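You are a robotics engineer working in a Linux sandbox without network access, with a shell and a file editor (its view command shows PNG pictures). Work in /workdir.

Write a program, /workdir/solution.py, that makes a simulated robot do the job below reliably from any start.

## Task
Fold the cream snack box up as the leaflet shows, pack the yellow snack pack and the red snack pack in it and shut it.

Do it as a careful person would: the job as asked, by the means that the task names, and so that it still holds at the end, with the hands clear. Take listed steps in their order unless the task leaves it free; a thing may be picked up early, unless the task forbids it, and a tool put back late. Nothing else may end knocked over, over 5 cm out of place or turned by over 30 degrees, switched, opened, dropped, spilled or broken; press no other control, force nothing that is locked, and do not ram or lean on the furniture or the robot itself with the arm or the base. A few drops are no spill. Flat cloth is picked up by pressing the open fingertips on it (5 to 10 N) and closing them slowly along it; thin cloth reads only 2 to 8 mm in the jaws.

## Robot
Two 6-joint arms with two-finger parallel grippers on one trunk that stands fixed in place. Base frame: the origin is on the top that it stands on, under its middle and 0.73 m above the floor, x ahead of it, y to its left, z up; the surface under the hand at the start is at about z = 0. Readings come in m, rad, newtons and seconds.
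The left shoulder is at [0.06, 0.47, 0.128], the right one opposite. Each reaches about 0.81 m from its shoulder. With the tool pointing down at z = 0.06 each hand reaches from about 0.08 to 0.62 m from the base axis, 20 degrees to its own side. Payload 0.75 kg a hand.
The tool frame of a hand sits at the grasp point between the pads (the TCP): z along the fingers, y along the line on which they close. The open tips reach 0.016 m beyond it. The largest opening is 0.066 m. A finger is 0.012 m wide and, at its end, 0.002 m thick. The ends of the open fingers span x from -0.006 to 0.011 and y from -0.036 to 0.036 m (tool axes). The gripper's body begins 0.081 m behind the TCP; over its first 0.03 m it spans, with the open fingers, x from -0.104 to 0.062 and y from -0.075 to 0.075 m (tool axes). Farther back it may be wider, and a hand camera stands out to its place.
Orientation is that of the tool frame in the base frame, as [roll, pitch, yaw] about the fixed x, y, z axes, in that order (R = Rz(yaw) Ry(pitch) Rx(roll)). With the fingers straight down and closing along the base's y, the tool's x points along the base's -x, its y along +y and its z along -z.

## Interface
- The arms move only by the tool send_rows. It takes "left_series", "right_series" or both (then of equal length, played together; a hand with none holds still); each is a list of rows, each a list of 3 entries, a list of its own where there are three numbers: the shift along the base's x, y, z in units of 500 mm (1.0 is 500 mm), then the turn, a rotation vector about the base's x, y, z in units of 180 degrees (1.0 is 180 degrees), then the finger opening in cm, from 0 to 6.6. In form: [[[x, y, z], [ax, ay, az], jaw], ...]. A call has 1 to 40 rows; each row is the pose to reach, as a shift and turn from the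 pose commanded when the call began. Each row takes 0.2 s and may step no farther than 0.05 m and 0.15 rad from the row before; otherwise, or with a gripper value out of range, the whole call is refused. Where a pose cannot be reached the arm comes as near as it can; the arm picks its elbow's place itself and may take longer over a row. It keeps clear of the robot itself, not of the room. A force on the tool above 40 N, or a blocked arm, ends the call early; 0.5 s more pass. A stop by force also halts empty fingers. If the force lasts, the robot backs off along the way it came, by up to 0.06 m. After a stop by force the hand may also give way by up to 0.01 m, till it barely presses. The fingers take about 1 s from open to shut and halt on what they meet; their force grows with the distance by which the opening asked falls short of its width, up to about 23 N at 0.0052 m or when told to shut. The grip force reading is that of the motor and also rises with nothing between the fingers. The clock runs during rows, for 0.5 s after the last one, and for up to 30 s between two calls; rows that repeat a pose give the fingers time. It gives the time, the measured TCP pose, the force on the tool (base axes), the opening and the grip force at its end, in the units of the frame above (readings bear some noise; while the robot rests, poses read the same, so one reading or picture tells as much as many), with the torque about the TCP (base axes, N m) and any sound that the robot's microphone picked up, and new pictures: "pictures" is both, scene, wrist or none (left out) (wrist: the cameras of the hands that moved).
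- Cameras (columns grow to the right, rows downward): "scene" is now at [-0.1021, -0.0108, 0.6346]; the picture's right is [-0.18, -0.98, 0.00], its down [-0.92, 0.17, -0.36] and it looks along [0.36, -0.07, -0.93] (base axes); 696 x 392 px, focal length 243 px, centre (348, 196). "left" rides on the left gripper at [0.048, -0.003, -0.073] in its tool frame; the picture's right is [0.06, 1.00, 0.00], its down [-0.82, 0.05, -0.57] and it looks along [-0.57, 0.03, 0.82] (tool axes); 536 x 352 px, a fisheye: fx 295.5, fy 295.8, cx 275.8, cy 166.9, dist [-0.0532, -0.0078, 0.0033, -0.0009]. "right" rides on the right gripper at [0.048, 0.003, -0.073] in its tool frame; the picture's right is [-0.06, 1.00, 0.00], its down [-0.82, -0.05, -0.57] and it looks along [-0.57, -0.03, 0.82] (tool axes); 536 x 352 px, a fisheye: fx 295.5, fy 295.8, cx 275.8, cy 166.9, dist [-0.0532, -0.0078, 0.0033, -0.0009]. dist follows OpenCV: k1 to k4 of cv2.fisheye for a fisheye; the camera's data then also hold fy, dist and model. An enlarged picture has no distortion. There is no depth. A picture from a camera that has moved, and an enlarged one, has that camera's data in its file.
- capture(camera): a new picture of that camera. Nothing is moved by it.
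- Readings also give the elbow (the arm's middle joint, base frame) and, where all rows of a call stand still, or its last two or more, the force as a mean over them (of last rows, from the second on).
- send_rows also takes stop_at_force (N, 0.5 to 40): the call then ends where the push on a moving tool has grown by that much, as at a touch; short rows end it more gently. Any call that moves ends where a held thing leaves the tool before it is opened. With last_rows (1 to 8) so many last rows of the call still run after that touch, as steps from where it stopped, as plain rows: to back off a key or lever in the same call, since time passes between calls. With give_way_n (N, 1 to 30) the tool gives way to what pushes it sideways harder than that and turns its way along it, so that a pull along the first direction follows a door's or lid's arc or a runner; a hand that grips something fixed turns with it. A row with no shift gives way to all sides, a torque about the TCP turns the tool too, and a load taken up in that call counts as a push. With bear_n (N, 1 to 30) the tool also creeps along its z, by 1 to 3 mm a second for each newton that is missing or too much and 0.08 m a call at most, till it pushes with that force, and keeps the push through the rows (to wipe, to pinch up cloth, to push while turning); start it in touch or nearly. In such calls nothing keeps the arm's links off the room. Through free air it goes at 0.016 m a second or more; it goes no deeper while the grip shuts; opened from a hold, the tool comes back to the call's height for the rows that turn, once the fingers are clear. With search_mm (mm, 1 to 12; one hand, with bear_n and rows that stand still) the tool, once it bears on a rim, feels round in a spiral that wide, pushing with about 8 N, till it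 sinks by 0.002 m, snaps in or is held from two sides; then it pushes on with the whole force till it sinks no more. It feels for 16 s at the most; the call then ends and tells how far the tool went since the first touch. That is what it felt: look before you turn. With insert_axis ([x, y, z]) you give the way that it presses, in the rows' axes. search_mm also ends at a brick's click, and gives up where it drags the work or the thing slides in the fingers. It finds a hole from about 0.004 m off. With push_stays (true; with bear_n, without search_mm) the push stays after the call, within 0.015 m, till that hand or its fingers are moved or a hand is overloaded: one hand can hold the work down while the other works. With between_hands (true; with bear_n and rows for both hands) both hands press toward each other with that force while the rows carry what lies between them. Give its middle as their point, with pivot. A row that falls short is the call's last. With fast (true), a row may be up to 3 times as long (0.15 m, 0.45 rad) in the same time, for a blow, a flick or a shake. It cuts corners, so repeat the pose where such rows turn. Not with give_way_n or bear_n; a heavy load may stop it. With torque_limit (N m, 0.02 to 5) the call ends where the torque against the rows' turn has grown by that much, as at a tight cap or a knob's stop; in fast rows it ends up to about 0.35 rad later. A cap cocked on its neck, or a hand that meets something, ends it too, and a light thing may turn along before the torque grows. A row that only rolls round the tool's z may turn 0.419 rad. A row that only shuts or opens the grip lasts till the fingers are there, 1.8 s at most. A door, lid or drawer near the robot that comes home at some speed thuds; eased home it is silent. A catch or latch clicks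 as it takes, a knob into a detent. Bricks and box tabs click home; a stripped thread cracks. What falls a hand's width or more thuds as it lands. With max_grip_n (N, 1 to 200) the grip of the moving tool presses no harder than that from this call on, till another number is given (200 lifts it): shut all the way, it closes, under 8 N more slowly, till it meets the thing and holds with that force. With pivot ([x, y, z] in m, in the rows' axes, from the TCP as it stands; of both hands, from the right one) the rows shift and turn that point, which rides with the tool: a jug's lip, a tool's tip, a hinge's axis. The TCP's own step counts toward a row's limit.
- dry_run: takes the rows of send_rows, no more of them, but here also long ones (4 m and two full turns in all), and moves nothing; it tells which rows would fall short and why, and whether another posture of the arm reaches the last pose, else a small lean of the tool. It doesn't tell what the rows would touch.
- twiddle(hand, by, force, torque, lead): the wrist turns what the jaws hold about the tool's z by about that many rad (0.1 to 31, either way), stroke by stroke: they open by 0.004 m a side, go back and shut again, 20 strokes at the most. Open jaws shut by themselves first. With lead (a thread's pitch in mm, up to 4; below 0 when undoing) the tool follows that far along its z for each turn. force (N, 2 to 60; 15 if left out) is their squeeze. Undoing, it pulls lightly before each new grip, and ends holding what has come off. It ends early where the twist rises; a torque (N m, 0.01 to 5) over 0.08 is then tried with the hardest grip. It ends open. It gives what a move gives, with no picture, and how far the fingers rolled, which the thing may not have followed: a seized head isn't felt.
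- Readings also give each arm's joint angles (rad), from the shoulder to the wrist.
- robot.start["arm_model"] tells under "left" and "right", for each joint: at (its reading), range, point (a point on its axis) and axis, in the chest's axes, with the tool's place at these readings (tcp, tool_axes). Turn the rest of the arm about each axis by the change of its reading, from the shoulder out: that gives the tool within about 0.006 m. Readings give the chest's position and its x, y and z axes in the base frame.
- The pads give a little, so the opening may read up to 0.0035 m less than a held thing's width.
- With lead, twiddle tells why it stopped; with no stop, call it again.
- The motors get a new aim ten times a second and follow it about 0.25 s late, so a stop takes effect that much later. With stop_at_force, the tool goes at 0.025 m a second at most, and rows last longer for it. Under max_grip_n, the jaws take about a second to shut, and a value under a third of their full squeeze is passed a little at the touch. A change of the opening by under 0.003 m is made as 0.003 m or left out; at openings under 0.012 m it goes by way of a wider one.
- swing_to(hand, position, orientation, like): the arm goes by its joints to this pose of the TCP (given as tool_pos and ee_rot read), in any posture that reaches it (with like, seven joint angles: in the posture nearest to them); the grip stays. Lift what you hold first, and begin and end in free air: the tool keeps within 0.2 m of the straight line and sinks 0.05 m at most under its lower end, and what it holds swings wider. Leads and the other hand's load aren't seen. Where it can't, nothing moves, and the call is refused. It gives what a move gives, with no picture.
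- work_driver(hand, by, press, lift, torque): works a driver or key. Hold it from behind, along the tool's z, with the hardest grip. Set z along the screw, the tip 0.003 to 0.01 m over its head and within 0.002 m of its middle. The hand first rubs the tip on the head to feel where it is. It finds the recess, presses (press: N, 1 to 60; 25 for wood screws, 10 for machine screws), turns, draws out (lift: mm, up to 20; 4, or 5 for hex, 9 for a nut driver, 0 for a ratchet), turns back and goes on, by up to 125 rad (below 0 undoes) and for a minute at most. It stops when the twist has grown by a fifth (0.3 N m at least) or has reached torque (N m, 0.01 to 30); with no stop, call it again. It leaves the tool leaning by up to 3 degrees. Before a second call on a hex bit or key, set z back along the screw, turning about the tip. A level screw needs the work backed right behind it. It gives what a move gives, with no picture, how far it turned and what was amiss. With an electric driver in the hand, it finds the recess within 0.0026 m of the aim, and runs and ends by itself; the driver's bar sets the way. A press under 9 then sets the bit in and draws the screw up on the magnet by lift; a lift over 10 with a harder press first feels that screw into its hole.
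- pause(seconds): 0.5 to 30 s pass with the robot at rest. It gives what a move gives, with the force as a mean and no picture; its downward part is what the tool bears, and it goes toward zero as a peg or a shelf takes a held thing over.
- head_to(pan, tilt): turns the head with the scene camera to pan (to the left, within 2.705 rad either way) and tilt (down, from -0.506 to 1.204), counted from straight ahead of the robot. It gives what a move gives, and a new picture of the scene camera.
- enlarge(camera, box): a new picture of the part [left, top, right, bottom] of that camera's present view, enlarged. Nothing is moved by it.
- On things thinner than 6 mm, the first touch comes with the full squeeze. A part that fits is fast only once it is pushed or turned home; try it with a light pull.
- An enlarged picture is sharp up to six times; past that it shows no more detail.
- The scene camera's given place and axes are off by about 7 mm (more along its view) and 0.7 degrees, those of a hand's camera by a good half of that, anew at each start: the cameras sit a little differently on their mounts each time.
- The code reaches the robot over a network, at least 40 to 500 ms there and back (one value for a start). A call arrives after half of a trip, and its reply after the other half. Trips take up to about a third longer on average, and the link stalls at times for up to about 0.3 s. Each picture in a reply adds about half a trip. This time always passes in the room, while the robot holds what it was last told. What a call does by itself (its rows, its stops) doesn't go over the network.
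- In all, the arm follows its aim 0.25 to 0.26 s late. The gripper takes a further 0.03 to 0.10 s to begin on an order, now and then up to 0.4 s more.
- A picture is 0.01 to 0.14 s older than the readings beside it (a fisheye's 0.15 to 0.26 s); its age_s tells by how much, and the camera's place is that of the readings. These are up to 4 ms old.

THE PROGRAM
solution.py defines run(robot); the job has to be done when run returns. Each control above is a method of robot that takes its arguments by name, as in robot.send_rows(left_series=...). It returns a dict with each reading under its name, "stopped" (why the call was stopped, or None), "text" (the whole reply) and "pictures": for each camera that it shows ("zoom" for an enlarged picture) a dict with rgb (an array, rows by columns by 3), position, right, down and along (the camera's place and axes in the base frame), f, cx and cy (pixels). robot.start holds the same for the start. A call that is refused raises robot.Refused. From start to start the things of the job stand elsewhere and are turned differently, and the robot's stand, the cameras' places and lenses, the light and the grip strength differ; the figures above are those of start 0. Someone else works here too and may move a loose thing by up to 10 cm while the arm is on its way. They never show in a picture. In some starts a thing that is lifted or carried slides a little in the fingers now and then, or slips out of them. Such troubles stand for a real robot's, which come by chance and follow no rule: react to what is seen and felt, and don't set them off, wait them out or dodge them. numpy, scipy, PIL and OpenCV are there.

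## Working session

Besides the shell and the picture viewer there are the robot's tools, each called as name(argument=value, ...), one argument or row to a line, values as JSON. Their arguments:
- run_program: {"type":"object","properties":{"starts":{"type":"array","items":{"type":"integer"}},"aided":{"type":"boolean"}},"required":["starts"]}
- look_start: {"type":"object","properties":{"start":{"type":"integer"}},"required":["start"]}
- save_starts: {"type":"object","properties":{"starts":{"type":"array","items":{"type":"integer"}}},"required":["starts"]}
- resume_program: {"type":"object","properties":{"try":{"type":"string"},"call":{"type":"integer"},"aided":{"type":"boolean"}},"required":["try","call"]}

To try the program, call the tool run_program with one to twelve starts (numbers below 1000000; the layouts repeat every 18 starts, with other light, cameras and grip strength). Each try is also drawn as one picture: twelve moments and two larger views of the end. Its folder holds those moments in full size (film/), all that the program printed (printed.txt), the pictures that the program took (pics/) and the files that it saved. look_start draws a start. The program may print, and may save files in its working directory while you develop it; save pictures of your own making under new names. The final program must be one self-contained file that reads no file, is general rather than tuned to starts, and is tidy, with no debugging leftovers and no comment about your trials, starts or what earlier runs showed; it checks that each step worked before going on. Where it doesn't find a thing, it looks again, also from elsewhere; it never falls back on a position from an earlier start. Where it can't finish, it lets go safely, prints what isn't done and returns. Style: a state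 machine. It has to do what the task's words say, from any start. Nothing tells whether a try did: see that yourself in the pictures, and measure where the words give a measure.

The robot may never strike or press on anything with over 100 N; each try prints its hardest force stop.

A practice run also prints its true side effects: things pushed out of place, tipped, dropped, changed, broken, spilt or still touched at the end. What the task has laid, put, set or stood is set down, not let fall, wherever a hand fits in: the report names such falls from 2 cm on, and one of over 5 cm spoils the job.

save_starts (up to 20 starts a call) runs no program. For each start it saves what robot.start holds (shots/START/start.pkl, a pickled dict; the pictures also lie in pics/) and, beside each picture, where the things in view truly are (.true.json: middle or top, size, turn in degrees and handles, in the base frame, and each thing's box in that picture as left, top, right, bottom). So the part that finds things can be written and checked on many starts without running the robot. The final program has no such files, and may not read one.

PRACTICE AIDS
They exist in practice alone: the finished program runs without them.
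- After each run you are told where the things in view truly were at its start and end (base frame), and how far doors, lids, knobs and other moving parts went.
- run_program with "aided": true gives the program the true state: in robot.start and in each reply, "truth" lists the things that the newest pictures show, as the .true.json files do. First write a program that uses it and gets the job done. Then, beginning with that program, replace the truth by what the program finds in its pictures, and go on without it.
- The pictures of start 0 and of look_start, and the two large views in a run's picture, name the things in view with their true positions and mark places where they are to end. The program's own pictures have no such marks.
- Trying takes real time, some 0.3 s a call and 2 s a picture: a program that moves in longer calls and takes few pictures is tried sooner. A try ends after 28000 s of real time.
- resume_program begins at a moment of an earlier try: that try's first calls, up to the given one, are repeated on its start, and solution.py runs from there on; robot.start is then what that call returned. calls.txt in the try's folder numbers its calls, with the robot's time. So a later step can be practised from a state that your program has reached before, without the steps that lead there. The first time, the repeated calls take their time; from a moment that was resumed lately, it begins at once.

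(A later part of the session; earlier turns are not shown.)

```bash
cd /workdir && ls && wc -l src/*.py dev/hook.py && cat src/a_geom.py
```

```text
dev
geo.py
last.sh
lg.sh
mk.sh
ortho.py
pics
runs
sheet.py
shots
solution.py
src
start0
  186 src/a_geom.py
  141 src/b_rig.py
  129 src/c_plan.py
  140 src/f_hands.py
  178 src/g_fold.py
   56 dev/hook.py
  830 total
"""Fold the cream snack box, pack the two snack packs in it and shut it.

One hand holds the box down while the other bends each crease past its place, so that it
springs back to it. The head camera tells where the box is and how far each panel stands.
Lengths are in metres and angles in degrees, but for joints and poses (radians).
"""
import itertools

import cv2
import numpy as np
from scipy.optimize import least_squares
from scipy.spatial.transform import Rotation

MM = 0.001
X, Y, Z = np.eye(3)


class Retry(Exception):
    """A step went otherwise than planned: let go, look again and start it anew."""


class GiveUp(Exception):
    """The job cannot be finished."""


# ---------------------------------------------------------------- geometry

def unit(v):
    v = np.asarray(v, float)
    return v / np.linalg.norm(v, axis=-1, keepdims=True)


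def turn(axis, degrees):
    return Rotation.from_rotvec(unit(axis) * np.radians(degrees)).as_matrix()


def about(i, angle):
    """Rotation matrices about base axis i for an array of angles (rad)."""
    angle = np.asarray(angle, float)
    R = np.zeros(angle.shape + (3, 3))
    j, k = (i + 1) % 3, (i + 2) % 3
    R[..., i, i] = 1
    R[..., j, j] = R[..., k, k] = np.cos(angle)
    R[..., k, j] = np.sin(angle)
    R[..., j, k] = -np.sin(angle)
    return R


def frame(z, y):
    z = unit(z)
    y = unit(y - z * (y @ z))
    return np.column_stack([np.cross(y, z), y, z])


def rotvec(R):
    return Rotation.from_matrix(R).as_rotvec()


def matrix(v):
    return Rotation.from_rotvec(v).as_matrix()


def wrap(angle):
    return (angle + np.pi) % (2 * np.pi) - np.pi


# ---------------------------------------------------------------- the box
# Card coordinates (mm) of the flat blank: x across, y towards the lid, z = 0 on the table.
# Each panel: parent, a point of its crease, its outward direction, its outline.

def half(points):
    return points + [(-x, y) for x, y in points[::-1]]


PANELS = {
    'floor': (None, (0, 0), (0, 1), half([(94, -86.6), (94, 86.6)])),
    'front wall': ('floor', (0, -86.6), (0, -1), half([(94, -86.6), (95.4, -91.6), (95.4, -137.6)])),
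    'wall top': ('front wall', (0, -137.6), (0, -1), half([(91.1, -137.6), (91.1, -144.4)])),
    'inner wall': ('wall top', (0, -144.4), (0, -1), half(
        [(91.1, -144.4), (88.2, -191.8), (70.5, -191.8), (68.5, -194.8), (35.5, -194.8), (33.5, -191.8)])),
    'back wall': ('floor', (0, 86.6), (0, 1), half([(94, 86.6), (94, 137.6)])),
    'lid': ('back wall', (0, 137.6), (0, 1), half([(89.5, 137.6), (89.5, 300.8)])),
    'lid flap': ('lid', (0, 300.8), (0, 1), half([(84.5, 300.8), (73, 343.3)])),
}
SIDES = {'left': -1, 'right': 1}
for _name, _s in SIDES.items():
    PANELS[f'{_name} side'] = ('floor', (94 * _s, 0), (_s, 0),
                               [(94 * _s, -83.3), (145 * _s, -83.3), (145 * _s, 83.3), (94 * _s, 83.3)])
    for _end, _e in (('front', -1), ('back', 1)):
        PANELS[f'{_name} {_end} ear'] = (f'{_name} side', (120 * _s, 83.3 * _e), (0, _e), [
            (x * _s, y * _e) for x, y in ((97, 83.3), (97, 141.7), (133, 141.7), (143, 122), (143, 83.3))])
    PANELS[f'{_name} lid wing'] = ('lid', (89.5 * _s, 219), (_s, 0), [(x * _s, y) for x, y in (
        (89.5, 144), (98, 145.5), (106, 150.5), (115, 159.5), (124, 173), (132.4, 191), (132.4, 278), (89.5, 294))])
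CARD = 3 * MM


class Panel:
    """A panel in space. Its axes: along the crease, away from it, and out of its inner face."""

    def __init__(self, name, R, t):
        _, point, outward, outline = PANELS[name]
        point, outward = np.r_[point, 1.5] * MM, np.r_[outward, 0.]
        axes = np.column_stack([np.cross(outward, Z), outward, Z])
        self.origin, self.axes = R @ point + t, R @ axes
        self.along, self.out, self.inner = self.axes.T
        self.outline = (np.array(outline) * MM - point[:2]) @ axes[:2, :2]
        self.low, self.high = self.outline.min(0), self.outline.max(0)

    def at(self, along, out, inner=0.):
        return self.origin + self.axes @ [along, out, inner]


class Box:
    """The box's place on the table and the angle of each crease."""

    def __init__(self, x, y, yaw, angles=None):
        self.centre, self.yaw, self.R = np.array([x, y, 0.]), yaw, about(2, yaw)
        self.angles = {name: 0. for name in PANELS} | (angles or {})
        self._moves = {'floor': (self.R, self.centre)}

    def bent(self, angles):
        return Box(*self.centre[:2], self.yaw, self.angles | angles)

    def placed(self, x, y, yaw):
        return Box(x, y, yaw, self.angles)

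    def at(self, x, y, z=0.):
        """The point with these coordinates (mm) over the floor."""
        return self.centre + self.R @ [x, y, z] * MM

    def move(self, name):
        """Rotation and shift that take the panel from the flat blank to its place."""
        if name not in self._moves:
            parent, point, outward, _ = PANELS[name]
            R, t = self.move(parent)
            point = np.r_[point, 1.5] * MM
            Q = about(0, np.radians(self.angles[name]) * outward[1]) if outward[1] \
                else about(1, -np.radians(self.angles[name]) * outward[0])
            self._moves[name] = R @ Q, t + R @ (point - Q @ point)
        return self._moves[name]

    def __getitem__(self, name):
        return Panel(name, *self.move(name))

    def solids(self, names=PANELS):
        panels = [self[name] for name in names]
        return [(p.at(*(p.low + p.high) / 2), p.axes, np.r_[p.high - p.low, CARD] / 2) for p in panels]

    def corners(self, names=PANELS):
        panels = [self[name] for name in names]
        return np.vstack([p.origin + p.outline @ p.axes[:, :2].T for p in panels])


# ---------------------------------------------------------------- arm kinematics
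# The pose of a hand is that of the point between its fingertips.

SHOULDER = {'left': np.array([.06, .47, .128]), 'right': np.array([.06, -.47, .128])}
UPPER_ARM, FOREARM, HAND, TIP = np.array([.05955, 0, .3]), .3, .216, .016


def links(side, q):
    """Elbow, wrist, fingertip point and tool axes for joint angles q (..., 6)."""
    R = about(2, q[..., 0]) @ about(1, q[..., 1])
    elbow = SHOULDER[side] + R @ UPPER_ARM
    R = R @ about(1, q[..., 2])
    wrist = elbow + R[..., 2] * FOREARM
    R = R @ about(2, q[..., 3]) @ about(1, q[..., 4]) @ about(2, q[..., 5])
    return elbow, wrist, wrist + R[..., 2] * HAND, R


def solve(side, p, R):
    """Joint angles, elbow up, for these poses; out of reach, the arm comes out straight."""
    w = p - R[..., 2] * HAND - SHOULDER[side]
    length, bend = np.linalg.norm(UPPER_ARM), np.arctan2(UPPER_ARM[0], UPPER_ARM[2])
    e = np.arccos(np.clip(((w * w).sum(-1) - length ** 2 - FOREARM ** 2) / (2 * length * FOREARM), -1, 1))
    waist = np.arctan2(w[..., 1], w[..., 0])
    shoulder = (np.arctan2(np.hypot(w[..., 0], w[..., 1]), w[..., 2]) - bend
                - np.arctan2(FOREARM * np.sin(e), length + FOREARM * np.cos(e)))
    M = np.swapaxes(about(2, waist) @ about(1, shoulder + e + bend), -1, -2) @ R
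    return np.stack([waist, shoulder, e + bend, np.arctan2(M[..., 1, 2], M[..., 0, 2]),
                     np.arccos(np.clip(M[..., 2, 2], -1, 1)), np.arctan2(M[..., 2, 1], -M[..., 2, 0])], -1)


def jacobian(side, q):
    *_, p, R = links(side, q + np.vstack([np.zeros(6), np.eye(6) * 1e-5]))
    return np.vstack([(p[1:] - p[0]).T, rotvec(R[1:] @ R[0].T).T]) / 1e-5
```

```bash
cd /workdir && cat src/b_rig.py src/c_plan.py
```

```text
# ---------------------------------------------------------------- moving the arms

JOINT_STIFFNESS = np.array([110, 265, 227, 75, 120, 30.])
OPEN = .066


class Way:
    """A pose of a hand, its opening, and the force that it is to push with there."""

    def __init__(self, p=None, R=None, width=None, force=None):
        self.p, self.R, self.width, self.force = p, R, width, force


class Arm:
    """One arm, driven in true coordinates: offsets, sag, friction and spring are fed forward."""

    def __init__(self, rig, side):
        self.rig, self.side = rig, side
        self.offset, self.shift = np.zeros(6), np.zeros(3)
        self.width = self.opening()
        self.forget()

    def reading(self):
        r = self.rig.reply
        R = Rotation.from_euler('xyz', r[self.side + '_ee_rot']).as_matrix()
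        return np.array(r[self.side + '_tool_pos']), R

    def joints(self):
        p, R = self.reading()
        return solve(self.side, p + R[:, 2] * TIP, R)

    def pose_at(self, q):
        *_, p, R = links(self.side, q + self.offset)
        return p + self.shift, R

    def joints_for(self, p, R):
        return solve(self.side, p - self.shift, R) - self.offset

    def pose(self):
        return self.pose_at(self.joints())

    def opening(self):
        return self.rig.reply[self.side + '_grip_width']

    def felt(self):
        return np.array(self.rig.reply[self.side + '_ft_force'])

    def forget(self):
        """Take the measured pose for the commanded one, as the robot does after a stop."""
        self.sent = self.reading()
        self.p, self.R = self.pose()
        self.force, self.bias, self.heading = np.zeros(3), np.zeros(6), np.zeros(6)

    def command(self, q, force):
        elbow, wrist, tip, _ = links(self.side, q)
        elbow, wrist, tip = (np.array([elbow, wrist, tip]) - SHOULDER[self.side]) @ [np.cos(q[0]), np.sin(q[0]), 0]
        sag = np.radians([0, 2.55 * wrist, .25 + 1.15 * (tip - elbow), 0, 1.2 * (tip - wrist), 0])
        friction = np.radians([.2, max(.2, 1.55 * wrist - .05), .46, .19, .17, .32])
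        spring = jacobian(self.side, q)[:3].T @ force / JOINT_STIFFNESS
        *_, p, R = links(self.side, q - sag + friction * self.heading + spring + self.bias)
        return p - R[:, 2] * TIP, R

    def rows(self, ways, step):
        rows, last = [], self.joints_for(self.p, self.R)
        for way in ways:
            p, R, width, force = (old if new is None else new for old, new in zip(
                (self.p, self.R, self.width, self.force), (way.p, way.R, way.width, way.force)))
            rotation = rotvec(R @ self.R.T)
            n = 1 if step is None else int(max(np.linalg.norm(p - self.p) / step, np.linalg.norm(rotation) / .1,
                                               np.linalg.norm(force - self.force) / 8) - 1e-6) + 1
            for t in np.arange(1, n + 1) / n:
                q = self.joints_for(self.p + (p - self.p) * t, matrix(rotation * t) @ self.R)
                self.heading = np.clip(self.heading + (q - last) / np.radians(.15), -1, 1)
                rows.append((*self.command(q, self.force + (force - self.force) * t),
                             self.width + (width - self.width) * t if width else 0.))
                last = q
            self.p, self.R, self.width, self.force = p, R, width, force
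        return rows

    def move(self, ways, **options):
        return self.rig.move({self: ways}, **options)

    def go(self, p=None, R=None, width=None, force=None, **options):
        return self.move([Way(p, R, width, force)], **options)

    def settle(self, tolerance=1.5 * MM, tries=3):
        """Take out what the joints still lack of the commanded pose."""
        for _ in range(tries):
            if np.linalg.norm(self.pose()[0] - self.p) < tolerance:
                break
            error = self.joints_for(self.p, self.R) - self.joints()
            off = np.abs(error) > np.radians(.08)
            self.bias = np.clip(self.bias + .7 * error * off, -.05, .05)
            self.heading = np.where(off, np.sign(error), self.heading)
            self.go()


class Rig:
    """The robot: both arms and the latest readings."""

    def __init__(self, robot):
        self.robot, self.reply, self.clicks = robot, robot.start, 0
        self.left, self.right = self.arms = Arm(self, 'left'), Arm(self, 'right')

    def other(self, arm):
        return self.right if arm is self.left else self.left

    def call(self, name, **arguments):
        reply = getattr(self.robot, name)(**arguments)
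        if 'left_tool_pos' in reply:
            self.reply = reply
        self.clicks += 'click' in reply['text']
        return reply

    def move(self, ways, step=.02, **options):
        """Play ways of one arm or both; with step None, row for row as they are given."""
        planned = {arm: arm.rows(path, step) for arm, path in ways.items()}
        last = {arm: arm.sent for arm in ways}
        rows = {arm: [] for arm in ways}
        for i in range(max(map(len, planned.values()))):
            goal = {arm: path[min(i, len(path) - 1)] for arm, path in planned.items()}
            change = {arm: (goal[arm][0] - last[arm][0], rotvec(goal[arm][1] @ last[arm][1].T)) for arm in ways}
            n = int(max(max(np.linalg.norm(s) / .048, np.linalg.norm(r) / .145) for s, r in change.values())) + 1
            for arm, (shift, rotation) in change.items():
                rows[arm] += [(last[arm][0] + shift * t, matrix(rotation * t) @ last[arm][1], goal[arm][2])
                              for t in np.arange(1, n + 1) / n]
            last = goal
        for i in range(0, max(map(len, rows.values())), 20):
            series = {arm.side + '_series': [
                [((p - arm.sent[0]) / .5).tolist(), (rotvec(R @ arm.sent[1].T) / np.pi).tolist(),
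                 float(np.clip(width * 100, 0, 6.6))] for p, R, width in path[i:i + 20]] for arm, path in rows.items()}
            reply = self.call('send_rows', **series, **options)
            for arm, path in rows.items():
                arm.sent = path[i:i + 20][-1][:2]
            if reply['stopped'] or 'out of reach' in reply['text']:
                for arm in ways:
                    arm.forget()
                raise Retry(reply['stopped'] or 'a pose was out of reach')
        return reply


# ---------------------------------------------------------------- keeping clear
# Arms are rows of spheres; everything else is a solid: (centre, axes, half sizes).

FINGER = np.array([(5, 15, 9), (9, 32, 14), (14, 52, 19), (16, 75, 22)]) * MM
BODY = np.array([(0, y, -104, 22) for y in (-56, -28, 0, 28, 56)] + [
    (46, 0, -92, 22), (35, 0, -122, 20), (-82, 0, -138, 30), (-45, 0, -130, 25),
    (0, 0, -135, 36), (0, 0, -172, 36), (0, 0, -210, 38)]) * MM
FOREARM_AT, UPPER_AT = np.linspace(.13, 1, 7)[:, None], np.array([[.5], [.75]])
RADII = np.r_[np.repeat(FINGER[:, 2], 2), BODY[:, 3], [.035] * len(FOREARM_AT), [.05] * len(UPPER_AT)]
FINGER_ENDS, HAND_SPHERES = 6, 2 * len(FINGER) + len(BODY)


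def spheres(side, q, width):
    elbow, wrist, tip, R = links(side, q)
    local = np.vstack([[(0, s * (width / 2 + y), -d) for y, d, _ in FINGER for s in (1, -1)], BODY[:, :3]])
    elbow, wrist = elbow[..., None, :], wrist[..., None, :]
    return np.concatenate([tip[..., None, :] + local @ np.swapaxes(R, -1, -2), wrist + (elbow - wrist) * FOREARM_AT,
                           SHOULDER[side] + (elbow - SHOULDER[side]) * UPPER_AT], -2)


def distance(points, solids):
    """From each point to the nearest solid; below zero inside it."""
    nearest = np.full(points.shape[:-1], np.inf)
    for centre, axes, size in solids:
        d = np.abs((points - centre) @ axes) - size
        nearest = np.minimum(nearest, np.linalg.norm(np.maximum(d, 0), axis=-1) + np.minimum(d.max(-1), 0))
    return nearest


def post(x, y, radius, top):
    """An upright octagonal post, as two slabs that cross and two more between them."""
    return [(np.array([x, y, top / 2 - .05]), about(2, k * np.pi / 4), np.array([radius, radius * .414, top / 2 + .05]))
            for k in range(4)]


def robot_solids():
    solids = post(0, 0, .053, .06) + [(Z * .1, np.eye(3), np.array([.03, .03, .1])),
                                      (np.array([-.05, 0, .37]), turn(Y, -11.5), np.array([.016, .016, .26]))]
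    for x, y, _ in SHOULDER.values():
        solids += post(x, y, .102, .025) + [(np.array([x, y, .06]), np.eye(3), np.array([.062, .062, .1])),
                                            (np.array([x - .14, y, .02]), np.eye(3), np.array([.07, .055, .06]))]
    return solids


ROBOT = robot_solids()


def room(points, solids, skip=0):
    """The least gap between the spheres of an arm, but for the first few, and the solids."""
    return (distance(points[..., skip:, :], solids) - RADII[skip:]).min(-1)


def fixed_room(points, solids):
    """The least gap to the table, the robot's own body and the things that are to stay put."""
    table = (points[..., FINGER_ENDS:, 2] - RADII[FINGER_ENDS:]).min(-1)
    body = (distance(points[..., :-len(UPPER_AT), :], ROBOT) - RADII[:-len(UPPER_AT)]).min(-1)
    return np.minimum.reduce([table + 10 * MM, body, room(points, solids)])


def between(a, b):
    """The least gap between two arms."""
    d = np.linalg.norm(a[..., :, None, :] - b[..., None, :, :], axis=-1) - RADII[:, None] - RADII
    return d.min((-1, -2))


def strain(q):
    """How awkward a posture is: 0 at ease, 1 and more near a limit or with the arm straight."""
    over = np.stack([(q[..., 1] - .95) / .2, (.85 - q[..., 2]) / .4, (q[..., 2] - 2.5) / .4, (np.abs(q[..., 3]) - 1.3) / .9,
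                     (.6 - q[..., 4]) / .35, (q[..., 4] - 1.9) / .22, (np.abs(q[..., 5]) - 2.2) / .65], -1)
    return np.maximum(over, 0).max(-1)


def crowding(gap, ample=.025):
    """The cost of a gap: nothing where it is ample, 1 at a fifth of that, and steeply more below."""
    return (np.maximum(ample - gap, 0) / (.8 * ample)) ** 3


class Choice:
    """The ways in which one arm could pass some points with a fixed tool orientation, and their costs.

    `keys` are (point, box) pairs: the box as it then stands. Fingers may touch the `touched` panels.
    """

    def __init__(self, arm, keys, tools, width, solids, touched, cost=0., keep=25):
        tools = np.array(tools)
        points = np.array([np.broadcast_to(p, (len(tools), 3)) for p, _ in keys])
        q = solve(arm.side, np.concatenate([points, points[:1] + HOVER * Z]), tools)
        cost = cost + 2 * strain(q).max(0) ** 3
        fit = np.flatnonzero(cost < max(3, np.sort(cost)[:keep][-1] + 1e-9))
        at = spheres(arm.side, q[:, fit], width)
        cost = cost[fit] + crowding(fixed_room(at, solids).min(0))
        rest = [name for name in PANELS if name not in touched]
        cost += crowding(np.min([np.minimum(room(s, box.solids(rest)) + 5 * MM, room(s, box.solids(touched), FINGER_ENDS + 2))
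                                 for s, (_, box) in zip(at, keys)], 0), .015)
        best = np.argsort(cost)[:keep]
        self.arm, self.cost, self.index, self.tools, self.spheres = arm, cost[best], fit[best], tools[fit[best]], at[:, best]


HOVER = .07


def pair(first, second, together=False):
    """The cheapest (cost, i, j) of two arms' choices; `together` if they pass their keys in step."""
    a, b = first.spheres[:, :, None, :HAND_SPHERES + 2], second.spheres[:, None, :, :HAND_SPHERES + 2]
    r = RADII[:HAND_SPHERES + 2]
    gap = np.min([(np.linalg.norm(s[..., None, :] - t[..., None, :, :], axis=-1) - r[:, None] - r).min((-1, -2))
                  for s, t in (zip(a, b) if together else itertools.product(a, b[:1]))], 0)
    cost = first.cost[:, None] + second.cost + crowding(gap, .035)
    i, j = np.unravel_index(np.argmin(cost), cost.shape)
    return cost[i, j], i, j


def leaning(arm, p, tilts=(0, 15, 30, 42, 52), rolls=(-120, -80, -40, 0, 40, 80, 120)):
    """Orientations of a hand that is used as a plain poker, and their tilts."""
    home = unit((SHOULDER[arm.side] - p) * [1, 1, 0])
    down = frame(-Z, np.cross(home, Z))
    ways = [(tilt, azimuth, roll) for tilt in tilts for azimuth in (range(-120, 180, 30) if tilt else [0]) for roll in rolls]
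    tools = [turn(np.cross(Z, turn(Z, azimuth) @ home), tilt) @ turn(Z, roll) @ down for tilt, azimuth, roll in ways]
    return np.array(tools), np.array(ways, float)


def astride(outward, alongs, leans):
    """Orientations with the jaws across a crease: tilted along it, and leaning outward from it."""
    ways = list(itertools.product((1, -1), alongs, leans))
    crease = np.cross(outward, Z)
    tools = [turn(crease, -lean) @ turn(outward, along) @ frame(-Z, outward * flip) for flip, along, lean in ways]
    return np.array(tools), np.array(ways, float)
```

```bash
cd /workdir && cat src/f_hands.py src/g_fold.py dev/hook.py dev/e18.py dev/e19.py mk.sh lg.sh
```

```text
# ---------------------------------------------------------------- what the hands do

PARKED = np.array([0, -.1, 1.4, 0, 1.8, 0])
HOLD_FORCE = 20


def finger(R, width=0., side=None):
    """The four corners of a fingertip from the hand's point, and the edges that rise from them.

    Shut, both fingers count as one; of open ones, that on the given side.
    """
    faces = ((-2 * MM, -.445), (2 * MM, .445))
    if width:
        faces = np.sign(R[:, 1] @ side) * np.array([(width / 2 - .75 * MM, .0875), (width / 2 + 1.25 * MM, .445)])
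    corners = np.array([(x * 6 * MM, y, 0) for x in (1, -1) for y, _ in faces])
    edges = np.array([(x * .36, slope, -1) for x in (1, -1) for _, slope in faces])
    return corners @ R.T, edges @ R.T


def behind_edge(panel, along, tip, outward, depth, short=0.):
    """Where the hand is when its finger, `depth` past the free edge, bears on the panel from outside."""
    corners, edges = tip
    slope = -(edges @ outward) / edges[:, 2]
    i = np.argmax(slope - .02 * corners[:, 2] / MM)
    flank = unit(Z - outward * slope[i])
    down = flank if flank @ panel.inner > 0 else panel.out
    return panel.at(along, panel.high[1] - short, -CARD / 2) - down * depth - corners[i]


def behind_face(panel, along, out, tip):
    """Where the hand is when its fingertip is over this point of the outer face and bears on it."""
    corners, edges = tip
    p = panel.at(along, out) - corners.mean(0)
    local = ((p + corners + edges * np.arange(0, 70, 2)[:, None, None] * MM).reshape(-1, 3) - panel.origin) @ panel.axes
    over = np.all((local[:, :2] > panel.low) & (local[:, :2] < panel.high), 1)
    return p - panel.inner * (local[over, 2].max() + CARD / 2)


def sole(tip):
    """How far the lowest corner of a fingertip lies under the hand's point."""
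    return -tip[0][:, 2].min()


class Hands:
    """Moves that the steps are made of. `box` and `solids` are kept up by looking."""

    def __init__(self, rig):
        self.rig, self.box, self.solids = rig, None, []

    def gap(self, arm, q, width):
        other = self.rig.other(arm)
        at = spheres(arm.side, q, width)
        solids = self.solids + (self.box.solids() if self.box else [])
        return np.minimum(fixed_room(at, solids), between(at, spheres(other.side, other.joints(), other.width)))

    def travel(self, arm, goal, width):
        """Take an arm through free air to these joint angles, by the clearest of a few routes."""
        start = arm.joints_for(arm.p, arm.R)

        def raised(q, by):
            return q - np.array([0, 1, -.3, 0, -.3, 0]) * by

        def path(route):
            return np.vstack([np.linspace(a, b, int(np.abs(b - a).max() / .075) + 2)[1:] for a, b in zip(route, route[1:])])

        def cost(route):
            q = path(route)
            return crowding(self.gap(arm, q, max(width, arm.width)), .05).mean() * len(q) + .01 * len(q)

        routes = [[start, goal]]
        for a, b in itertools.product((0, .25, .5), repeat=2):
            routes.append([start, raised(start, a), raised(goal, b), goal])
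        routes += [[start, raised(start, a), np.r_[q0, PARKED[1:]], raised(goal, b), goal]
                   for a, b, q0 in itertools.product((0, .25), (0, .25), (start[0], goal[0]))]
        arm.bias = np.zeros(6)
        arm.move([Way(*arm.pose_at(q), width, np.zeros(3)) for q in path(min(routes, key=cost))], step=None)

    def hover(self, arm, p, R, width=0., height=HOVER):
        self.travel(arm, arm.joints_for(p + Z * height, R), width)

    def park(self, arm):
        """Put an arm out of the head camera's way, and tell the robot anew where it is to be."""
        if np.abs(arm.joints_for(arm.p, arm.R) - PARKED).max() > 1e-4:
            self.travel(arm, PARKED, arm.width)
            p, R = arm.sent
            self.rig.call('swing_to', hand=arm.side, position=p.tolist(),
                          orientation=Rotation.from_matrix(R).as_euler('xyz').tolist())

    def press(self, arm, p, force, tip=None):
        """Set a fingertip down with the hand over the surface point p; tell how much too high it reads."""
        p = p + Z * sole(tip or finger(arm.R))
        arm.move([Way(p + Z * 8 * MM), Way(p + Z * 3 * MM), Way(p, force=-Z * force)])
        for _ in range(4):
            if arm.felt()[2] > .6 * force:
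                return arm.pose()[0][2] - p[2]
            arm.go(arm.p - Z * 2.5 * MM)
        raise Retry('the fingertips met nothing')

    def lift_off(self, arm, height=HOVER):
        p = arm.pose()[0]
        arm.bias = np.zeros(6)
        arm.move([Way(p + Z * 3 * MM, force=np.zeros(3)), Way(p + Z * height)])

    def cast(self, strokes, touched, spots):
        """Choose who pushes, how and where, and who holds the floor down at which spot.

        A stroke is (label, keys, tools for an arm, width); a spot is (x, y, cost).
        """
        best = (np.inf,)
        states = [box for _, box in strokes[0][1]]
        for pusher in self.rig.arms:
            pushes = [(label, Choice(pusher, keys, tools, width, self.solids, touched, cost))
                      for label, keys, family, width in strokes for tools, cost in [family(pusher)]]
            pushes = [(label, push) for label, push in pushes if push.cost[0] < min(best[0], 50)]
            for x, y, extra in spots if pushes else []:
                p, holder = self.box.at(x, y, 3), self.rig.other(pusher)
                tools, ways = leaning(holder, p)
                hold = Choice(holder, [(p, box) for box in states], tools, 0., self.solids, ['floor'],
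                              extra + .15 * (ways[:, 0] / 45) ** 2 + .03 * np.abs(ways[:, 2]) / 90)
                for label, push in pushes:
                    cost, i, j = pair(push, hold)
                    if cost < best[0]:
                        best = cost, label, pusher, push.tools[i], holder, p, hold.tools[j]
        return best

    def take_up(self, plan, start, width=0.):
        """Bring both hands over their places and hold the floor down."""
        _, _, pusher, R, holder, spot, holding = plan
        self.hover(holder, spot, holding)
        self.hover(pusher, start, R, width)
        self.confirm()
        self.press(holder, spot, HOLD_FORCE)

    def leave(self, plan):
        for arm in plan[2], plan[4]:
            self.lift_off(arm)
        for arm in plan[2], plan[4]:
            self.park(arm)


# ---------------------------------------------------------------- folding

HOOK = .05


def grid(xs, ys, best, weight=.1):
    return [(x, y, weight * np.hypot(x - best[0], y - best[1]) / 50) for x in xs for y in ys]


def across(outward, leans, best, weight=.15):
    """A family of orientations with the jaws across a crease, cheapest at the best lean."""
    tools, ways = astride(outward, (-44, -32, -18, 0, 18, 32, 44), leans)
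    return lambda arm: (tools, .2 * (ways[:, 1] / 45) ** 2 + weight * np.abs(ways[:, 2] - best) / 15)


class Folder(Hands):

    def plan_lift(self, shares, angle, alongs, spots):
        """Plan to raise a flat row of panels by its free edge; `shares` tells how the creases part the bend."""
        last = list(shares)[-1]
        states = [self.box.bent({name: share * t for name, share in shares.items()}) for t in (0, angle / 2, angle)]
        outward = states[0][last].out
        strokes = [(along, [(box[last].at(along, box[last].high[1], .004) + outward * (gap - HOOK / 2), box)
                            for box, gap in zip(states, (.008, 0, 0))], across(outward, (8, 14), 8), HOOK)
                   for along in alongs]
        return self.cast(strokes, self.family(list(shares)[0]), spots)

    @staticmethod
    def family(name):
        return [name] + [n for child in PANELS if PANELS[child][0] == name for n in Folder.family(child)]

    def lift(self, plan, shares, angle, push, tabs=0.):
        """Push a fingertip against the edge of flat card and raise it by friction."""
        _, along, pusher, R, holder, *_ = plan
        last = list(shares)[-1]

        def bent(t):
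            return self.box.bent({name: share * t for name, share in shares.items()})[last]

        outward = bent(0).out
        tip = finger(R, HOOK, outward)
        first = behind_edge(bent(0), along, tip, outward, 0., tabs)
        start = (first + outward * 9 * MM) * [1, 1, 0]
        self.take_up(plan, start, HOOK)
        rise = Z * self.press(pusher, start, 6, tip)
        edge = first * [1, 1, 0] + Z * sole(tip)
        self.rig.move({pusher: [Way(edge + outward * 5 * MM + rise, force=-outward * push / 3 - Z * 4),
                                Way(edge + rise, force=-outward * push * .8 - Z * 3),
                                Way(edge + rise, force=-outward * push - Z * 2)],
                       holder: [Way(force=holder.force + outward * push * t) for t in (.1, .3, .5)]}, step=None)
        self.note('pushed', pusher)
        pusher.move([Way(behind_edge(bent(t * angle), along, tip, outward, 0., tabs) + edge - first + rise,
                         force=-outward * push) for t in np.linspace(0, 1, 8)[1:]], step=None)
        self.note('lift', pusher)
        here = pusher.pose()[0]
        self.rig.move({pusher: [Way(here, force=np.zeros(3)), Way(edge + outward * 12 * MM + Z * (here[2] - edge[2]) * .6)],
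                       holder: [Way(force=-Z * HOLD_FORCE)]}, step=.01)
        self.leave(plan)

    def plan_side(self, name, angle=135):
        now, sign = self.box.angles[name], SIDES[name.split()[0]]
        outward = self.box.R @ X * sign
        states = [self.box.bent({name: t}) for t in (now, (now + angle) / 2, angle)]
        strokes = [(along, [(box[name].at(along, .04) + outward * (gap - HOOK / 2), box) for box, gap in zip(states, (.018, .006, 0))],
                    across(outward, (8, 16) if now < 20 else (-4, 6, 18), 12), HOOK) for along in (-45, 0, 45) * np.array(MM)]
        return self.cast(strokes, self.family(name), grid([-sign * x for x in (-15, 15, 45)], (-50, 0, 50), (0, 0)))

    def fold_side(self, plan, name, angle):
        """Hook a finger under a side that stands a little and lay it over inward."""
        _, along, pusher, R, holder, *_ = plan
        now, outward = self.box.angles[name], self.box.R @ X * SIDES[name.split()[0]]
        tip = finger(R, HOOK, outward)

        first = min(self.box[name].at(0, .051, -CARD / 2)[2], 16 * MM)

        def way(t, load=1.):
            panel = self.box.bent({name: t})[name]
            p = behind_edge(panel, along, tip, outward, np.interp(t, (45, 75), (first, 16 * MM)))
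            force = panel.inner * np.interp(t - now, (0, 20), (2, 8)) - panel.out * np.interp(t, (40, 90), (11, 0))
            return Way(p + rise, force=force * load)

        rise = np.zeros(3)
        start = way(now).p + outward * 10 * MM
        self.take_up(plan, start, HOOK)
        if first < 14 * MM:
            rise = Z * self.press(pusher, start * [1, 1, 0], 5, tip)
            pusher.go(way(now).p + outward * 4 * MM, force=-outward * 6 - Z * 2)
        else:
            pusher.go(start)
        for part in np.array_split(np.arange(now, angle + 1, 5), 4):
            pusher.move([way(t) for t in part], step=None)
            self.note('fold%d' % part[-1], pusher)
        self.rig.call('pause', seconds=10)
        self.note('held', pusher)
        pusher.move([way(t, np.interp(t, (80, angle), (0, .6))) for t in np.linspace(angle, 60, 10)], step=None)
        self.leave(plan)

    def plan_ear(self, name, angle=150):
        now = self.box.angles[name]
        side, end, _ = name.split()
        states = [self.box.bent({name: t}) for t in np.linspace(now, angle, 4)]
        keys = [(box[name].at(0, .042, -gap), box) for box, gap in zip(states, (.028, .014, .014, .014))]

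        def family(arm):
            tools, ways = leaning(arm, keys[0][0], (0, 12, 24, 36))
            return tools, .3 * (ways[:, 0] / 30) ** 2 + .03 * np.abs(ways[:, 2]) / 90

        y = 1 if end == 'front' else -1
        spots = grid([-SIDES[side] * x for x in (-20, 15, 50)], [y * v for v in (-40, 5, 50)], (0, 0), .05)
        return self.cast([(None, keys, family, 0.)], [name, f'{side} side'], spots)

    def fold_ear(self, plan, name, angle):
        """Carry an ear round its upright crease with the shut fingers."""
        _, _, pusher, R, *_ = plan
        now, side = self.box.angles[name], name.split()[0] + ' side'

        def way(t, force):
            panel = self.box.bent({name: t})[name]
            up = np.sign(panel.along[2])
            slant = R[:, 2] @ panel.out / -R[2, 2]
            p = behind_face(panel, -up * 6 * MM, np.clip(.04 + .014 * slant, .03, .05), finger(R))
            return Way(p, force=panel.inner * force)

        start = way(now, 0).p - self.box[name].inner * 12 * MM
        self.take_up(plan, start)
        pusher.go(start)
        for part in np.array_split(np.arange(now, angle + 1, 7.5), 3):
            pusher.move([way(t, np.interp(t - now, (0, 20, 150), (0, 1.5, 4))) for t in part], step=None)
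            self.note('ear', pusher)
        pusher.settle(2.5 * MM, 2)
        self.note('held', pusher)
        pusher.move([way(t, 0) for t in np.linspace(angle, 60, 10)], step=None)
        self.leave(plan)

    def plan_drag(self, goal):
        """Plan to slide the box with a fingertip on each of two panels that lie flat."""
        states = [self.box, self.between(goal, .5), goal]
        flat = {name for name in PANELS if self.box.corners([name])[:, 2].max() < 6 * MM}
        spots = [(x, y) for name, ys in (('inner wall', [-168]), ('floor', [-45, 45]), ('lid', [170, 230]))
                 if name in flat for y in ys for x in (-50, 50)]
        choices = {}
        for arm, spot in itertools.product(self.rig.arms, spots):
            tools, ways = leaning(arm, self.box.at(*spot), rolls=(-80, -40, 0, 40, 80))
            choices[arm, spot] = Choice(arm, [(box.at(*spot, 3), box) for box in states], tools, 0., self.solids, list(flat),
                                        .15 * (ways[:, 0] / 45) ** 2 + .03 * np.abs(ways[:, 2]) / 90, keep=10)
        best = (np.inf,)
        for a, b in itertools.permutations(spots, 2):
            left, right = choices[self.rig.left, a], choices[self.rig.right, b]
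            cost, i, j = pair(left, right, together=True)
            cost += .1 * (150 / np.hypot(*np.subtract(a, b))) ** 2
            if cost < best[0]:
                best = cost, {self.rig.left: (a, left.tools[i]), self.rig.right: (b, right.tools[j])}
        return best

    def between(self, goal, t):
        centre = self.box.centre + (goal.centre - self.box.centre) * t
        return self.box.placed(*centre[:2], self.box.yaw + wrap(goal.yaw - self.box.yaw) * t)

    def drag(self, goal):
        _, grips = self.plan_drag(goal)
        for arm, (spot, R) in grips.items():
            self.hover(arm, self.box.at(*spot, 3), R)
        self.confirm()
        for arm, (spot, R) in grips.items():
            self.press(arm, self.box.at(*spot, 3), 7)
        ways = {}
        n = int(max(np.linalg.norm(goal.at(*spot) - self.box.at(*spot)) for spot, _ in grips.values()) / .008) + 2
        for arm, (spot, _) in grips.items():
            shifts = [self.between(goal, t).at(*spot) - self.box.at(*spot) for t in np.linspace(0, 1, n + 1)]
            ways[arm] = [Way(arm.p + b, force=arm.force + unit(b - a + Z * 1e-9) * 4) for a, b in zip(shifts, shifts[1:])]
        self.rig.move(ways, step=None)
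        self.box = goal
        self.rig.move({arm: [Way(arm.pose()[0], force=-Z * 5), Way(force=np.zeros(3)), Way(arm.pose()[0] + Z * HOVER)]
                       for arm in grips})
        for arm in grips:
            self.park(arm)


# ---- dev hook (truth)
import time as _t
np.set_printoptions(precision=1,suppress=True,linewidth=200)
LOG=open('log.txt','w')
def log(*a): print(*a,file=LOG,flush=True)
SG={'left':np.array([-1,1,1,-1,1,-1]),'right':np.ones(6)}
OFF={'left':np.radians([.62,.48,.05,-3.68,.9,.85]),'right':np.radians([-.7,-.12,.18,1.72,-3.01,-1.4])}
BASE={'left':np.array([-.2,-5.6,-2.3])/1000,'right':np.array([-10.6,.8,.5])/1000}
SHORT={'left side':'LS','right side':'RS','left front ear':'LF','right front ear':'RF','left back ear':'LB','right back ear':'RB','front wall':'F','wall top':'T','inner wall':'I','back wall':'B','lid':'L','lid flap':'P','left lid wing':'LW','right lid wing':'RW'}
def tent(c,yaw):
    R=about(2,yaw);c=np.array([c[0],c[1],.1325])
    return [(c+R@Y*s*.0483,R@turn(X,s*20),np.array([.21,.003,.141])) for s in (1,-1)]
class Dev(Folder):
    n=0;T={};A={}
    def start(s,resumed=False):
        call=s.rig.call
        def counted(name,**k):
            s.n+=1;r=call(name,**k)
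            if r.get('stopped'): log('!!',s.n,r['stopped'])
            for l in r['text'].split('\n'):
                if 'click' in l or 'out of reach' in l or 'thud' in l or 'short' in l: log('TEXT',s.n,l[:200])
            return r
        s.rig.call=counted
        for a in s.rig.arms: a.offset=OFF[a.side]*SG[a.side];a.shift=BASE[a.side];a.forget()
        s.truth(s.rig.robot.start)
        if not resumed: s.truth(s.rig.call('head_to',pan=0,tilt=1.2))
        s.look()
        for a in s.rig.arms: s.park(a)
        s.look()
    def truth(s,r):
        seen={}
        for x in r.get('truth',[]):
            s.T[x['name']]=x
            if 'now' in x: s.A[x['name'][16:]]=seen[x['name'][16:]]=x['now']
        b=s.T.get('cream snack box')
        return ' '.join('%s%.0f'%(SHORT[k],seen[k]) for k in SHORT if abs(seen.get(k,0))>.9)+(' @%d,%d,%d %d/%d'%(*np.array(b['centre'])*1000,b['yaw'],b['tilt']) if b else '')
    def look(s):
        t=s.truth(s.rig.call('capture',camera='scene'));b=s.T['cream snack box']
        s.box=Box(*b['centre'][:2],np.radians(b['yaw']),dict(s.A));log(s.n,'LOOK',t)
        l=s.T.get('box leaflet');s.solids=tent(l['centre'],np.radians(l['yaw'])) if l else []
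        for k in('small board','red snack pack','yellow snack pack'):
            if k in s.T: t=s.T[k];s.solids.append((np.array(t['centre']),about(2,np.radians(t['yaw'])),np.array(t['size'])/2))
    def confirm(s): pass
    def zoom(s,p=None,half=110):
        c=s.rig.call('capture',camera='scene')['pictures']['scene'] if not hasattr(s,'cam') else s.cam;s.cam=c
        d=(s.box.centre if p is None else p)-c['position'];u=np.array([c['cx'],c['cy']])+c['f']*np.array([d@c['right'],d@c['down']])/(d@c['along'])
        h=np.array([half,half*.563]);u=np.clip(u,h,[696,392]-h)
        return s.truth(s.rig.call('enlarge',camera='scene',box=[int(v) for v in (*(u-h),*(u+h))]))
    def note(s,tag,a):
        p=a.pose()[0];R=s.box.R.T
        log(s.n,tag,a.side[0],R@(p-s.box.centre)*1e3,'e',R@(p-a.p)*1e3,'F',R@-a.felt(),'w%.0f'%(a.opening()*1e3),s.zoom())
    def tell(s,plan):
        c,label,p,R,h,spot,Rh=plan;B=s.box.R.T
        log('PLAN %.2f'%c,label,p.side,'z',(B@R[:,2]).round(2)*10,'x',(B@R[:,0]).round(2)*10,'hold',B@(spot-s.box.centre)*1e3,'z',(B@Rh[:,2]).round(2)*10);return plan
def run(robot):
    f=Dev(Rig(robot));f.start()
    f.drag(f.box.placed(.18,-.16,np.pi));f.look()
    for name,s in (('left side',-1),('right side',1)):
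        sh={name:1}
        for i in range(2):
            if f.box.angles[name]<2.5:
                plan=f.tell(f.plan_lift(sh,30,(-.045,0,.045),grid([s*x for x in (-15,15,45)],(-50,0,50),(0,0))))
                f.lift(plan,sh,30,26);f.look()
        if f.box.angles[name]<2.5: return
        f.fold_side(f.tell(f.plan_side(name)),name,140);f.look()
        if f.box.angles[name]<60: return
    for name in ('left back ear','right back ear','left front ear','right front ear'):
        f.fold_ear(f.tell(f.plan_ear(name)),name,150);f.look()
def run(robot):
    f=Dev(Rig(robot));f.start(True)
    for name,s in (('left side',-1),('right side',1)):
        sh={name:1}
        for i in range(2):
            if f.box.angles[name]<2.5:
                plan=f.tell(f.plan_lift(sh,30,(-.045,0,.045),grid([s*x for x in (-15,15,45)],(-50,0,50),(0,0))))
                f.lift(plan,sh,30,26);f.look()
        if f.box.angles[name]<2.5: return
        f.fold_side(f.tell(f.plan_side(name)),name,140);f.look()
        if f.box.angles[name]<60: return
    for name in ('left back ear','right back ear','left front ear','right front ear'):
        f.fold_ear(f.tell(f.plan_ear(name)),name,150);f.look()
#!/bin/bash
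cd /workdir; cat src/[a-y]_*.py dev/hook.py dev/$1.py > solution.py
#!/bin/bash
cd /workdir; R=${R:-$(ls -d runs/* | sort -V | tail -1)}; sed -E 's/ +/ /g; s/\[ /[/g; s/ \]/]/g' $R/log.txt | cut -c1-${W:-200} | tail -${N:-70}; tail -${P:-6} $R/printed.txt | cut -c1-200
```

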